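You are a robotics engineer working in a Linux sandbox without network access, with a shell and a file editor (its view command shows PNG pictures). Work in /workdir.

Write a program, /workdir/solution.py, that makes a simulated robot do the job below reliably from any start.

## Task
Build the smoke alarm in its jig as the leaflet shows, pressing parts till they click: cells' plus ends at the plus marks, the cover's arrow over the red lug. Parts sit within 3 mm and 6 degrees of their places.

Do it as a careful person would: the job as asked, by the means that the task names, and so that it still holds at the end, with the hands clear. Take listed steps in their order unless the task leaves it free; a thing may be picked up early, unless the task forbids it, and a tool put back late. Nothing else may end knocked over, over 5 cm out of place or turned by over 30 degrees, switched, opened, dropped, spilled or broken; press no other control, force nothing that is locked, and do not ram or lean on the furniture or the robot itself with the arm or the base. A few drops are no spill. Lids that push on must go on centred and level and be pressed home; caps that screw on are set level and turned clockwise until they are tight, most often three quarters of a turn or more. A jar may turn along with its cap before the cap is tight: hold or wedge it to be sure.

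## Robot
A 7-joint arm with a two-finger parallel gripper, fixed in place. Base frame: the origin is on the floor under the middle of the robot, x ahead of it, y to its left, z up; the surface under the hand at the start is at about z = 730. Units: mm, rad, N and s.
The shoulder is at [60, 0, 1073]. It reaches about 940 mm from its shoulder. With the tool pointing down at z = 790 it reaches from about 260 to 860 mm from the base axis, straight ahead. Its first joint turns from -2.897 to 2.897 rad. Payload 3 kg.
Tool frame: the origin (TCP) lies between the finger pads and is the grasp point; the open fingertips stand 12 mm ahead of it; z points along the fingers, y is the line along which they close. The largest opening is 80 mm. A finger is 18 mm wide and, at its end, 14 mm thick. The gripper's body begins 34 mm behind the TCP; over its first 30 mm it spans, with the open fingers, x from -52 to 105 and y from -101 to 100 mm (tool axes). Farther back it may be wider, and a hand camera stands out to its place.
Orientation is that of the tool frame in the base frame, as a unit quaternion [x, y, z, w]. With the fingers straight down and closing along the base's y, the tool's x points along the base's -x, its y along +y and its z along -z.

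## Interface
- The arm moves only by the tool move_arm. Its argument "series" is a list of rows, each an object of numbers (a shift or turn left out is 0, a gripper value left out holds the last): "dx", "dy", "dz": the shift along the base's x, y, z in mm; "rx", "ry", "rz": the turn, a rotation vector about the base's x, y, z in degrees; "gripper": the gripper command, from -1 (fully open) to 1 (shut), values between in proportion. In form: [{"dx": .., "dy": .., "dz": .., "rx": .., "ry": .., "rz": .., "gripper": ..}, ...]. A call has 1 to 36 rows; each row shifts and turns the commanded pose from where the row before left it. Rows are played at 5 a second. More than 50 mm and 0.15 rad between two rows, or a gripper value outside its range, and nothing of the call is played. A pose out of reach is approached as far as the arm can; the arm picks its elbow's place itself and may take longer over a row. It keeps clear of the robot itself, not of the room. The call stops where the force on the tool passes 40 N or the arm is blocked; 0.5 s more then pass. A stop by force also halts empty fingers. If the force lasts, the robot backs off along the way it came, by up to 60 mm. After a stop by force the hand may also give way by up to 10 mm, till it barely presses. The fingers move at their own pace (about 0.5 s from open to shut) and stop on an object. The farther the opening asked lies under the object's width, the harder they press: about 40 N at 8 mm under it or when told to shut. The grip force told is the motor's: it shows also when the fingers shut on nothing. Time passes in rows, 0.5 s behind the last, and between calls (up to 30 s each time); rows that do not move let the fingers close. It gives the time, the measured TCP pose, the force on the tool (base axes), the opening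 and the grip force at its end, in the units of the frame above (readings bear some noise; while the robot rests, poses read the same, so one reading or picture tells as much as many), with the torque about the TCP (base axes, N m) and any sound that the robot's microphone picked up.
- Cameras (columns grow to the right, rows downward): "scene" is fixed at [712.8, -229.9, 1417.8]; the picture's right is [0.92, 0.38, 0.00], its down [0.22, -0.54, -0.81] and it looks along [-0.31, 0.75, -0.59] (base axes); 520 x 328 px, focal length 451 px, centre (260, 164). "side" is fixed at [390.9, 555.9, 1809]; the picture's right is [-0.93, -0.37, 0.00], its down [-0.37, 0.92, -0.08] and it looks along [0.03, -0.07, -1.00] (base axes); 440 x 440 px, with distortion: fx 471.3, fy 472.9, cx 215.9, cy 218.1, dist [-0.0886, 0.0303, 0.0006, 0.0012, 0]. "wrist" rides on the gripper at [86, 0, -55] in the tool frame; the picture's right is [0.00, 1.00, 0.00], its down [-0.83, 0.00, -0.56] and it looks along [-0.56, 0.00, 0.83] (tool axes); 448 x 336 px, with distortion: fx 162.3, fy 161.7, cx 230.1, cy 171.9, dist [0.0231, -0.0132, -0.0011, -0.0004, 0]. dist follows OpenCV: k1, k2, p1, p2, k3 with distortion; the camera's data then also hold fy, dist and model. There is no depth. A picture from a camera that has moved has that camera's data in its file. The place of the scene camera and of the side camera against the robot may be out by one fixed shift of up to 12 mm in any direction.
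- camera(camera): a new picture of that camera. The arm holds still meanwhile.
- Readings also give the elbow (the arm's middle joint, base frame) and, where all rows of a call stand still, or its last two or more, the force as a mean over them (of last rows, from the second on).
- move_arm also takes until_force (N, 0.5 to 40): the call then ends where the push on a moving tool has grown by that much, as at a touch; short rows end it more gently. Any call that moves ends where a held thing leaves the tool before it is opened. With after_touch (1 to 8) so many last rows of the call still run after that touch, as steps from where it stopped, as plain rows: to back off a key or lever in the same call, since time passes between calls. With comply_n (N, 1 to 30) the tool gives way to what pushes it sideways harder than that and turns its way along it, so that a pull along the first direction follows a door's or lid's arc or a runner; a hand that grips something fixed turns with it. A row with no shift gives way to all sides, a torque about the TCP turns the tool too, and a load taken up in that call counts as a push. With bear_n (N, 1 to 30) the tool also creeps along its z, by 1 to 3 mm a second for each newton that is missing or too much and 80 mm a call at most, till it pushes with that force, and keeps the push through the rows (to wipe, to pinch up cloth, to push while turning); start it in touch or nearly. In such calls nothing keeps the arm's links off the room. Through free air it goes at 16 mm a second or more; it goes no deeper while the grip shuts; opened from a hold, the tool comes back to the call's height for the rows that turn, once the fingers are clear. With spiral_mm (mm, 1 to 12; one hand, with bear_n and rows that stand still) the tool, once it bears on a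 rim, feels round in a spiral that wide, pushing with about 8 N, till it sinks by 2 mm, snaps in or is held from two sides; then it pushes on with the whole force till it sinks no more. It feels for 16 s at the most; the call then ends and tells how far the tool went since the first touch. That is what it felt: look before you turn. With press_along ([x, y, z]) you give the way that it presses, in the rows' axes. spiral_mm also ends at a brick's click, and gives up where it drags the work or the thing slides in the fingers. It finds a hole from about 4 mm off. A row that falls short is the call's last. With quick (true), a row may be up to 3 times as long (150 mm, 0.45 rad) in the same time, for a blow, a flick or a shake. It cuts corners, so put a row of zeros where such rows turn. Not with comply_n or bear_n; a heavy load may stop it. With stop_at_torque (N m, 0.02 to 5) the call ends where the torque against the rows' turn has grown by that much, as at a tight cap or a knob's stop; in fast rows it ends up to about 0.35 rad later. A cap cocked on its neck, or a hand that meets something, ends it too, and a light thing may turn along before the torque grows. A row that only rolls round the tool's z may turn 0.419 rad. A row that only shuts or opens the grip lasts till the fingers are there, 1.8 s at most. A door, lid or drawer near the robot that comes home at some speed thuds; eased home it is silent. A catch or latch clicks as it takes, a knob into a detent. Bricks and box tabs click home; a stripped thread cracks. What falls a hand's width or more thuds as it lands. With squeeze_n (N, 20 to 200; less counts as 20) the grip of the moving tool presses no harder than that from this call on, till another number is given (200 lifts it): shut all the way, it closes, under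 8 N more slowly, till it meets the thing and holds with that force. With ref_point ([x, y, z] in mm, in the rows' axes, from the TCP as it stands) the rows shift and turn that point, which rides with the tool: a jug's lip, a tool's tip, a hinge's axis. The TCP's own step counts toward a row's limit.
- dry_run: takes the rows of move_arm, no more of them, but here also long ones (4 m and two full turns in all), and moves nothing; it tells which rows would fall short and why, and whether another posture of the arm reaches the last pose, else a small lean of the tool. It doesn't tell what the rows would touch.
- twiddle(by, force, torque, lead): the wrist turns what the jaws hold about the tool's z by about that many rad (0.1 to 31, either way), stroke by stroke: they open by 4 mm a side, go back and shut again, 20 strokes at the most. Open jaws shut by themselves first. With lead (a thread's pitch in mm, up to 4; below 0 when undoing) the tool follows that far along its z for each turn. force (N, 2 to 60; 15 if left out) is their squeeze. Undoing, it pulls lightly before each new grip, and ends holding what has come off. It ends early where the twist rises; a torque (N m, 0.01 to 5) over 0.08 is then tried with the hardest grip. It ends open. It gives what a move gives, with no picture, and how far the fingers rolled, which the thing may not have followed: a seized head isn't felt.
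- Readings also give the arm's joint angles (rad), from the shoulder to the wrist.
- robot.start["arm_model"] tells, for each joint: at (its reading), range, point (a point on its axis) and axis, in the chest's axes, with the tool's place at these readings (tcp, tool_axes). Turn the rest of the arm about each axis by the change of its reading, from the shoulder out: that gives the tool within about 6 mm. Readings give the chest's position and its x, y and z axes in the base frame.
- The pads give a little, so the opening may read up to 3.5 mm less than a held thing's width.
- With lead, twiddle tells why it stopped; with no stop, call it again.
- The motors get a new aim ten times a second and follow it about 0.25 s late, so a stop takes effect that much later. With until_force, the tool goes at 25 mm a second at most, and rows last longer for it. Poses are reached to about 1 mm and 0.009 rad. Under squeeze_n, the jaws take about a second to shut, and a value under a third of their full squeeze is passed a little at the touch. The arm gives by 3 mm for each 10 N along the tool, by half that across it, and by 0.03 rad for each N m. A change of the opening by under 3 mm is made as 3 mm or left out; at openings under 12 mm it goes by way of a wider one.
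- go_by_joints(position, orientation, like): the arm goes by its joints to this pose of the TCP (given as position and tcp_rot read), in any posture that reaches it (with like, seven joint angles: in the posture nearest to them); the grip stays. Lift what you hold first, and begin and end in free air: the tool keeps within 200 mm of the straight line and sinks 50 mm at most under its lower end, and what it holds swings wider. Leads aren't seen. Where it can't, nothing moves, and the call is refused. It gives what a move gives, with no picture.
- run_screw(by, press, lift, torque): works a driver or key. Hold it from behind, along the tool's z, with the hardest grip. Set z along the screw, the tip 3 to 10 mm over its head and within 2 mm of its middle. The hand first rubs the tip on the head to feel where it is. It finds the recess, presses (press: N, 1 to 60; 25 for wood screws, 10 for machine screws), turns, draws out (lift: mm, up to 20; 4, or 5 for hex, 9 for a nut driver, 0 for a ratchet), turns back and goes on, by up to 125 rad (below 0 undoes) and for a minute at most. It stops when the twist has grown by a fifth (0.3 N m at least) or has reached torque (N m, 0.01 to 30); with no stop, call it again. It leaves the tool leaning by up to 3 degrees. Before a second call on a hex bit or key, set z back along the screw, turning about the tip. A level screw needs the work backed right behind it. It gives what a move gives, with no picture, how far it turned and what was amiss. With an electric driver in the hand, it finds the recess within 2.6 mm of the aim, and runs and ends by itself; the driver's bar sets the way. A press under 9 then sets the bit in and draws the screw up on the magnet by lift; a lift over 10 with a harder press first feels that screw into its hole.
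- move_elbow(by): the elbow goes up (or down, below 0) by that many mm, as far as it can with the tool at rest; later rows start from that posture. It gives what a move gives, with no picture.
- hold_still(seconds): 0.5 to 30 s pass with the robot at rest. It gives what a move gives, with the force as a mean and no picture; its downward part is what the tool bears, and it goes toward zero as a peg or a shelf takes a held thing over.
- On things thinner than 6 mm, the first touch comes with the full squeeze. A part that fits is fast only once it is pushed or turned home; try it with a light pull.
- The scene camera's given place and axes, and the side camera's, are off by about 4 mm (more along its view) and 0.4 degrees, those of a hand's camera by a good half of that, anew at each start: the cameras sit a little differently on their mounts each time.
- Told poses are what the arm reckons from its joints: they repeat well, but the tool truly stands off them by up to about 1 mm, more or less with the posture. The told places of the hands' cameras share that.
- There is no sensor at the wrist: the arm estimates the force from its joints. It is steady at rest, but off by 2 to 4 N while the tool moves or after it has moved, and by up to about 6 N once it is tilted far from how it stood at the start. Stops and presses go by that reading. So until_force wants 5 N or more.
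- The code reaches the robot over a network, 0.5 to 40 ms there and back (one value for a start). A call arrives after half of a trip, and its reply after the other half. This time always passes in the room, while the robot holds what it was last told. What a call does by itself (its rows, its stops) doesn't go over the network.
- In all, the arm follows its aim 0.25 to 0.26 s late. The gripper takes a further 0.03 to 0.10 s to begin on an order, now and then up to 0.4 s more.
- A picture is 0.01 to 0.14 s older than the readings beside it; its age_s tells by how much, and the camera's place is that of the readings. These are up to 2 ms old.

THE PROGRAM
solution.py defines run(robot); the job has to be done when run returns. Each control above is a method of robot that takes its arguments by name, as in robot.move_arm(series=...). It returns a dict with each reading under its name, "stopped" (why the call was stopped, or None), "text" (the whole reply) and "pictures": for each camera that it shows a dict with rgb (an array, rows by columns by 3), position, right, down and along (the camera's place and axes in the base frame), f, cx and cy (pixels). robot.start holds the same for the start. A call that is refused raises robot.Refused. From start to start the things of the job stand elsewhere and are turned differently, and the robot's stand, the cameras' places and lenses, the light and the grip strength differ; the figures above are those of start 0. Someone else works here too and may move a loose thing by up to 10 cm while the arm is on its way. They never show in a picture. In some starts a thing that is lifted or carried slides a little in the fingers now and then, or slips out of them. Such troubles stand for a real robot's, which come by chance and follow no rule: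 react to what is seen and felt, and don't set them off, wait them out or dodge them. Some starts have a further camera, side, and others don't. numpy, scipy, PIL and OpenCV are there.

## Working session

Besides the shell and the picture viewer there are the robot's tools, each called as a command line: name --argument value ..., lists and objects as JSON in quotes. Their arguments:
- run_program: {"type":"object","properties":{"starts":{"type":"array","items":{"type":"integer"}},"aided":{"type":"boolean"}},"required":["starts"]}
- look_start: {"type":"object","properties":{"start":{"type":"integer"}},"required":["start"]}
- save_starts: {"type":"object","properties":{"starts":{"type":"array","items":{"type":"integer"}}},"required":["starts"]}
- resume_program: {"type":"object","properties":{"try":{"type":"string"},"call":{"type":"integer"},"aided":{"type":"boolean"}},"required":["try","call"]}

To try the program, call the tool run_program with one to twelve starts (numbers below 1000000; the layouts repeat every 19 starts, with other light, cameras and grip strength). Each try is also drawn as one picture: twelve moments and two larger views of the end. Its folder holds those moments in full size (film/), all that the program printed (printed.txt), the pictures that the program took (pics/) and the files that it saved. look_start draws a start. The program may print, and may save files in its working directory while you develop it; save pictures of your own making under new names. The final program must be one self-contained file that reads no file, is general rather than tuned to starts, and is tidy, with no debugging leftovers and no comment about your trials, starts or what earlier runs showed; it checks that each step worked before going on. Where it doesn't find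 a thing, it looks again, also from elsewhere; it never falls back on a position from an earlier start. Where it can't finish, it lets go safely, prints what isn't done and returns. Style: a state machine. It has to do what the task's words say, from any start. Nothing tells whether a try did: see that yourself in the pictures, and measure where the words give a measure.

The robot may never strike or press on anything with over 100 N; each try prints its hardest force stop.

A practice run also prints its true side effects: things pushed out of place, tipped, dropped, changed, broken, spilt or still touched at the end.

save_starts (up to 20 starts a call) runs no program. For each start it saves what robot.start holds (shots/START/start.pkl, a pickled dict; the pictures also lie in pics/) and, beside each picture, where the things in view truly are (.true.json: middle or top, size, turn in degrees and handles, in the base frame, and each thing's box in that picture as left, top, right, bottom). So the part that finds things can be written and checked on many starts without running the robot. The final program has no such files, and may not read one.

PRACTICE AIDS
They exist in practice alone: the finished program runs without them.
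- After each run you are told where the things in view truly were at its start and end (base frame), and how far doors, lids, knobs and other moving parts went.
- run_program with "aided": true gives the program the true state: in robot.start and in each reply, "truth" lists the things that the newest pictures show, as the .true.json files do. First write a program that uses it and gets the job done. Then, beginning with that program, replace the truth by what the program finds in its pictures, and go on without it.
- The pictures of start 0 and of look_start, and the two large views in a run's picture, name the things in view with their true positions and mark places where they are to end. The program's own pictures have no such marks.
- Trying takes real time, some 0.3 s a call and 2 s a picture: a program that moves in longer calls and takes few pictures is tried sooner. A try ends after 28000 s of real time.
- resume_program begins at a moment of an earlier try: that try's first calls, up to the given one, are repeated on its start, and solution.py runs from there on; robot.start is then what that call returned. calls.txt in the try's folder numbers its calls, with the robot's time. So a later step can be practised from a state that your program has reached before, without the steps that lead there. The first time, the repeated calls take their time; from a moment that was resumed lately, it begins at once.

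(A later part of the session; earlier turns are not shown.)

```bash
cd /workdir && wc -l src/*.py && ls
```

```text
   61 src/a_base.py
  184 src/b_model.py
  303 src/c_view.py
   65 src/d_kin.py
  120 src/e_arm.py
  112 src/f_room.py
  107 src/g_grips.py
  350 src/h_find.py
  137 src/i_bench.py
   89 src/j_survey.py
  122 src/k_job.py
  417 src/l_machine.py
 2067 total
__pycache__
build.py
core.py
dev.py
dev2.py
ed.py
harness.py
lg.sh
lib.py
pc.py
pics
runs
sh.py
shots
sm.py
solution.py
src
start0
tmp
```

```bash
cd /workdir && cat src/l_machine.py
```

```text
# ---------------------------------------------------------------- the state machine

SURE = 0.52
MOST_TURNS = 16
IN_SOCKET = 2.7
SEARCH_POSTS = ((0, 0), (-150, 60), (-290, 30), (-290, -150), (-150, -150), (0, -170), (150, -150), (290, -150), (290, 0), (150, 60))
PIPE_TOP, CAPACITOR_TOP = (-40.2, -20.5, 23.2), (46.1, 19.1, 22.3)
HOPS = [polar(radius, angle) for radius, first, pitch in ((0.8, 0, 60), (1.6, 22, 45), (2.4, 0, 36)) for angle in range(first, 360, pitch)]


def is_large(thing):
    return np.ptp(thing.outline, axis=0).max() > 90


class Job:
    """Each state is a method that does its work, checks it, and returns the next state."""

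    def __init__(self, robot):
        self.bench = Bench(robot)
        self.arm = self.bench.arm
        self.todo = list(STEPS_OF_LEAFLET)
        self.offsets = {}
        self.stirred = False
        self.begin_step()

    def begin_step(self):
        self.turns = 0
        self.subject = self.step and self.step.name
        self.plan = self.held = self.proud = None
        self.fresh = self.uncovered = False
        self.bad_spots = []
        self.arm.clicks = 0

    @property
    def step(self):
        return self.todo[0] if self.todo else None

    @property
    def kind(self):
        return kind_of(self.subject)

    @property
    def seat(self):
        return self.bench.things[self.step.base].pose @ self.step.seat

    def run(self):
        state = self.prepare
        while state:
            try:
                state = state()
            except (Setback, self.bench.robot.Refused) as trouble:
                print(f"{self.subject}: {trouble}")
                self.turns += 1
                state = None if state == self.finish else self.recover if self.turns < MOST_TURNS else self.finish
        for step in self.todo:
            print(f"not done: {step.name}")

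    # ---- finding

    def prepare(self):
        measure_jig(self.bench, spot_jig(self.bench))
        return self.survey

    def survey(self):
        survey(self.bench)
        self.subject, self.fresh = self.step.name, True
        return self.locate

    def locate(self):
        """Looks closely at the part that is to be taken, and at what lies next to it."""
        bench, name = self.bench, self.subject
        self.turns += 1
        if self.turns > MOST_TURNS:
            return self.finish
        if name not in bench.things:
            return self.search if self.fresh else self.survey
        if abs(self.arm.joints[2]) > 0.9:
            bench.untwist()
        if self.stirred:
            self.look_at_work()
        thing = bench.things[name]
        height = max(62, thing.outline[:, 2].max() - bench.table + 30) + 35 * is_large(thing)
        raised = bench.over_jig(thing, 84)
        views = bench.look_at(thing.centre, height, 3 if raised or self.kind in ("shell", "board", "cell") else 2)
        evidence, area = bench.evidence(views, without=[name]), around(thing.centre, 30)
        found = (evidence.find_raised(self.kind, area, bench.work_top, thing.pose) if raised
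                 else evidence.find(self.kind, area, name in bench.handled or unusual(thing), expected=thing.pose))
        if not found or found.score < SURE:
            del bench.things[name]
            return self.locate
        bench.things[name] = found
        if norm(found.centre - thing.centre) > 15:
            return self.locate
        if not self.neighbours_unmoved(views) and not self.fresh:
            return self.survey
        return self.choose

    def neighbours_unmoved(self, views):
        bench = self.bench
        for name in bench.loose:
            thing = bench.things[name]
            near = norm(thing.centre - bench.things[self.subject].centre) < 130
            if name != self.subject and near and any(view.sees(thing.centre) for view in views):
                if bench.evidence(views, without=[name]).resemblance(thing) < 0.25:
                    return False
        return True

    def search(self):
        """Looks for a missing part from low down: on the work first, then all over the table."""
        bench, best = self.bench, None
        for x, y in SEARCH_POSTS:
            point = apply(bench.jig, (x, y, 0))
            point[:2] *= np.clip(norm(point[:2]), NEAR_BASE, 760) / norm(point[:2])
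            evidence, area = bench.evidence(bench.look_at(point, 130, 3)), around(point, 120)
            found = evidence.find(self.kind, area, True) if x or y else evidence.find_raised(self.kind, area, bench.work_top)
            best = best_of((best, found))
            if best and best.score > 0.66:
                break
        if not best or best.score < SURE - 0.1:
            raise Setback("it is nowhere to be seen")
        bench.things[self.subject] = best
        return self.locate

    # ---- deciding

    def choose(self):
        """Decides how to take the part, or which neighbour has to make way first."""
        bench, name = self.bench, self.subject
        thing, own = bench.things[name], name == self.step.name
        if own and self.in_seat(thing.pose):
            self.take_as_seated(thing.pose)
            return self.press
        if own:
            for other in bench.loose:
                if other != name and bench.over_jig(bench.things[other], 76):
                    self.subject = other
                    return self.locate

        def plan_without(*names):
            for tray in (TRAY_RIM, TRAY_FLOOR):
                planner = Planner(bench, self.step, (name, *names), tray)
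                plan = own and planner.onward(thing) or planner.shifting(thing)
                if plan:
                    return plan
            return None

        self.plan = plan_without()
        if self.plan:
            return self.pick
        others = sorted((other for other in bench.loose if other != name),
                        key=lambda other: np.linalg.norm(bench.things[other].outline - thing.centre, axis=1).min())[:3]
        for names in [(other,) for other in others] + [others]:
            if names and plan_without(*names):
                self.subject = names[0]
                return self.locate
        raise Setback("there is no room to take it")

    # ---- taking and putting down

    def fit_in_view(self, view, pose, leeway):
        return fit([view], MODELS[self.kind], pose, leeway, (2.5, 1.5), ground_of(self.kind),
                   self.bench.neighbours(pose[:3, 3], self.subject), view.tool)

    def holding(self):
        grip = self.plan.grip
        return max(1.5, grip.width - grip.play) < self.arm.width < grip.width + 3

    def pick(self):
        bench, arm, grip = self.bench, self.arm, self.plan.grip
        thing = bench.things[self.subject]
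        tool = thing.pose @ grip.tool
        above = max(12, thing.outline[:, 2].max() + 8 - apply(tool, finger_points(grip.width, grip.opening))[:, 2].min())
        self.fresh = False
        bench.travel(shifted(tool, z=above), grip.opening)
        arm.settle(shifted(tool, z=above))
        if self.has_moved(thing, bench.picture()):
            raise Setback("it has moved")
        arm.feel_down(above, 8, 5)
        if arm.pose[2, 3] > tool[2, 3] + 4:
            raise Setback("the fingers met something on the way down")
        arm.grip(0)
        if not self.holding():
            raise Setback("the fingers did not close on it")
        bench.handled.add(self.subject)
        self.stirred |= bench.over_jig(thing, 76)
        pose = self.centred(thing.pose)
        view = bench.picture()
        seen, score = self.fit_in_view(view, pose, (0.5, 0.8, 0.7, 1, 1, 2.5))
        self.held = inverse(view.tool) @ (seen if score > 0.4 else pose)
        self.uncovered |= thing.outline[:, 2].max() > resting(self.kind, thing.pose, bench.table).outline[:, 2].max() + 2
        del bench.things[self.subject]
        if not self.lift():
            bench.decoys.append(thing)
            self.held = None
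            raise Setback("what the fingers hold does not come loose")
        return self.insert if self.plan.lean is None else self.park

    def lift(self):
        return self.arm.rise(20, step=5, until_force=16)

    def has_moved(self, thing, view):
        if not view.sees(thing.centre):
            return False
        likeness = self.bench.evidence([view], [self.subject]).resemblance(thing)
        return likeness < 0.3 or likeness < 0.6 and self.fit_in_view(view, thing.pose, (1, 1, 0, 0, 0, 1))[1] < 0.25

    def centred(self, pose):
        """Where the closing fingers bring a part: midway between them."""
        off = (inverse(self.arm.pose) @ pose @ self.plan.grip.tool)[1, 3]
        return shifted(pose, *(-off * self.arm.pose[:3, 1]))

    def check_hold(self):
        """Sees whether the part is still in the fingers, and how it sits there now."""
        if not self.holding():
            raise Setback("it slipped out of the fingers")
        view = self.bench.picture()
        seen, score = self.fit_in_view(view, view.tool @ self.held, (0.2, 0.3, 1.5, 2, 3, 1))
        change = Thing(self.kind, seen).outline - Thing(self.kind, view.tool @ self.held).outline
        if score > 0.45 and np.linalg.norm(change, axis=1).max() > 1.0:
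            self.held = inverse(view.tool) @ seen

    def park(self):
        """Sets the part down on a free place."""
        bench, arm = self.bench, self.arm
        avoid = self.bad_spots + [bench.things[name].centre for name in bench.loose if name == self.step.name]
        planner = Planner(bench, self.step, ())
        tool = planner.parking(self.kind, self.held, self.plan, arm.pose[:3, 3], avoid)
        bench.travel(shifted(tool, z=25), load=Thing(self.kind, self.held).outline)
        self.check_hold()
        height = Thing(self.kind, arm.pose @ self.held).outline[:, 2].min() - bench.table
        if not arm.feel_down(height - 3, 8, 5):
            arm.feel_down(7, 5, 1)
        if not self.holding():
            raise Setback("it slipped out of the fingers")
        if Thing(self.kind, arm.pose @ self.held).outline[:, 2].min() > bench.table + 4:
            self.bad_spots.append(tool[:3, 3])
            raise Setback("something lies where it was to go")
        bench.things[self.subject] = resting(self.kind, arm.pose @ self.held, bench.table)
        self.release(self.plan.grip.opening)
        self.subject = self.step.name
        return self.locate

    def release(self, opening):
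        self.held = None
        self.arm.grip(opening)
        self.bench.go(shifted(self.arm.aim, z=25), step=8)

    # ---- seating

    def insert(self):
        """Brings the part over its seat and lowers it in, feeling round if it lands on a rim."""
        bench, arm, grip = self.bench, self.arm, self.plan.grip
        planner = Planner(bench, self.step, ())
        tool = planner.seating(grip)[1]
        if tool is None:
            raise Setback("there is no room at its seat")
        seat = tool @ inverse(grip.tool)
        tool, load = seat @ inverse(self.held), Thing(self.kind, self.held).outline
        entry = max(CELL_DROP * (self.kind == "cell"), -planner.relief.gap(apply(tool, load), 2))
        bench.travel(shifted(tool, z=entry + 12), load=load)
        self.check_hold()
        tool = seat @ inverse(self.held)
        self.stirred, self.proud = True, None
        arm.settle(shifted(tool, z=entry + 3))
        if self.kind == "cell":
            arm.feel_down(arm.aim[2, 3] - tool[2, 3] - CELL_DROP, 6, 2)
        elif not self.lower(tool):
            raise Setback("it does not go into its seat")
        elif self.step.clicks and self.kind != "pipe":
            self.push(21)
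        if not self.holding():
            raise Setback("it slipped out of the fingers")
        self.take_as_seated(tool @ self.held)
        self.release(grip.width + RELEASE)
        return self.verify if arm.clicks else self.press

    def take_as_seated(self, pose):
        bench, step = self.bench, self.step
        bench.things[step.name] = Thing(step.kind, pose)
        bench.seated.add(step.name)
        self.offsets[step.name] = inverse(bench.things[step.base].pose) @ pose

    def lower(self, tool):
        """Lowers a held part until it is in its socket; after a miss it is tried at places around."""
        arm = self.arm
        short = 1.5 if self.kind == "pipe" else -3.0
        for hop in [(0, 0)] + HOPS:
            if any(hop):
                arm.settle(shifted(tool, *hop, arm.pose[2, 3] - tool[2, 3] + 2), tries=2)
            arm.feel_down(arm.aim[2, 3] - tool[2, 3] - short, 6, 2)
            if arm.clicks or arm.pose[2, 3] - tool[2, 3] < IN_SOCKET:
                return True
            if not self.holding():
                break
        return False

    def push(self, force):
        """Presses down until a click is heard or the force is reached, then eases off."""
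        arm = self.arm
        for _ in range(14):
            if arm.clicks or arm.force[2] > force - 2:
                break
            if not arm.rise(-float(np.clip((force - arm.force[2]) / STIFFNESS, 1.0, 2.0)), rest=2):
                break
        arm.move(shifted(arm.aim, z=arm.pose[2, 3] - arm.aim[2, 3]), rest=1)

    def pressing_pose(self):
        """The tool's pose and opening with the fingertips on the seated part's top."""
        bench = self.bench
        thing = bench.things[self.subject]
        relief = bench.relief([self.subject])
        if self.kind == "pipe":
            pipe, capacitor = apply(bench.things["board"].pose, (PIPE_TOP, CAPACITOR_TOP))
            roll = math.degrees(math.asin((pipe[2] + 1.2 - capacitor[2]) / norm(pipe - capacitor)))
            middle = (pipe + capacitor) / 2 + (0, 0, 0.6 + FINGERTIP)
            tools = [tool_pose(*middle, heading(pipe - capacitor) - side * 90) @ frame(roll=-side * roll) for side in (1, -1)]
            return min(tools, key=strain), 80
        opening = 32 if self.kind == "screen" else 0
        top = (*thing.centre[:2], thing.outline[:, 2].max() + FINGERTIP)
        tools = [tool_pose(*top, heading(bench.jig[:3, 0]) + turn) for turn in range(0, 360, 30)]
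        return min((tool for tool in tools if bench.reaches(tool)),
                   key=lambda tool: (-min(relief.room(shifted(tool, z=-1), opening, opening), 4), strain(tool))), opening

    def press(self):
        """Feels the part's top with the fingertips and presses it home."""
        bench, arm = self.bench, self.arm
        if self.kind in ("shell", "board"):
            return self.verify
        tool, opening = self.pressing_pose()
        bench.travel(shifted(tool, z=30), opening)
        arm.settle(shifted(tool, z=10), 0.5)
        arm.feel_down(14, 6, 2)
        self.stirred = True
        if -2.5 < arm.pose[2, 3] - tool[2, 3] < 4.5:
            self.push(38 if self.step.clicks else 20)
        self.proud = arm.pose[2, 3] - tool[2, 3]
        bench.go(shifted(arm.aim, z=25), step=8)
        return self.verify

    def in_seat(self, pose):
        """Whether the step's part lies in its seat, at least ready to be pressed home."""
        kind, seat = self.step.kind, self.seat
        thing = Thing(kind, pose)
        off = thing.centre - Thing(kind, seat).centre
        lean = math.degrees(math.acos(np.clip(pose[:3, 2] @ seat[:3, 2], -1, 1)))
        turn = 0 if kind in ROUND + ("cell",) else wrap(heading(pose[:3, 0]) - heading(seat[:3, 0]))
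        turn = wrap(2 * turn) / 2 if kind in TWO_WAY else turn
        level = off[2] < 1.5 and lean < 1.3 if kind in ("shell", "board") else off[2] < 4 and lean < 5
        return level and norm(off[:2]) < 2.5 and abs(turn) < 5

    def verify(self):
        """Looks at the work: the part must have clicked, or lie in its seat if it is of a kind that does not click."""
        bench, step = self.bench, self.step
        views = self.look_at_work()
        thing = bench.things[step.name]
        seen, score = fit(views, thing.solids, thing.pose, (2, 2, 1.5, 2, 2, 3), ground=ground_of(step.kind),
                          others=bench.neighbours(thing.centre, step.name))
        in_place = score > 0.35 and self.in_seat(seen) and (self.proud is None or abs(self.proud) < 2.5)
        if self.arm.clicks if step.clicks else in_place:
            print(f"{step.name}: seated")
            self.todo.pop(0)
            uncovered = self.uncovered
            self.begin_step()
            return self.finish if not self.todo else self.survey if uncovered else self.locate
        self.turns += 2
        if in_place and self.turns < MOST_TURNS:
            return self.press
        print(f"{step.name}: it is not in its seat")
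        bench.seated.remove(step.name)
        bench.things[step.name] = Thing(step.kind, seen)
        return self.locate

    def look_at_work(self):
        """Takes pictures of the work, and follows the small shifts of the parts that carry others."""
        bench = self.bench
        views = bench.look_at(bench.jig[:3, 3], bench.work_top - bench.table + 45)
        bases = {step.base for step in self.todo}
        for step in STEPS_OF_LEAFLET:
            if step.name in bench.seated:
                base = bench.things[step.base].pose
                pose = base @ self.offsets[step.name]
                if step.name in bases:
                    seen, score = fit(views, MODELS[step.kind], pose, (1.5, 1.5, 0, 0, 0, 2), (3, 2, 1.5),
                                      others=bench.neighbours(pose[:3, 3], step.name))
                    pose = seen if score > 0.45 else pose
                self.offsets[step.name] = inverse(base) @ pose
                bench.things[step.name] = Thing(step.kind, pose)
        self.stirred = False
        return views

    # ---- after trouble, and at the end

    def recover(self):
        """Gets the hand free and empty, and starts the step afresh."""
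        arm = self.arm
        if "jig" not in self.bench.things:
            arm.rise(max(0.0, SCAN_HEIGHT - arm.aim[2, 3]))
            return self.prepare
        if self.held is not None and self.holding() and self.lift():
            self.plan.lean = self.plan.lean or 0.0
            return self.park
        self.release(min(80.0, arm.width + RELEASE))
        return self.verify if self.step.name in self.bench.seated else self.survey

    def finish(self):
        """Lets go of anything still held, where it is borne, and takes the hand away."""
        arm = self.arm
        if self.held is not None and self.holding():
            arm.feel_down(arm.aim[2, 3] - self.bench.table, 6, 5)
            arm.grip(min(80.0, arm.width + RELEASE))
        arm.rise(max(0.0, 950 - arm.aim[2, 3]), step=15)
        return None


def run(robot):
    Job(robot).run()
```

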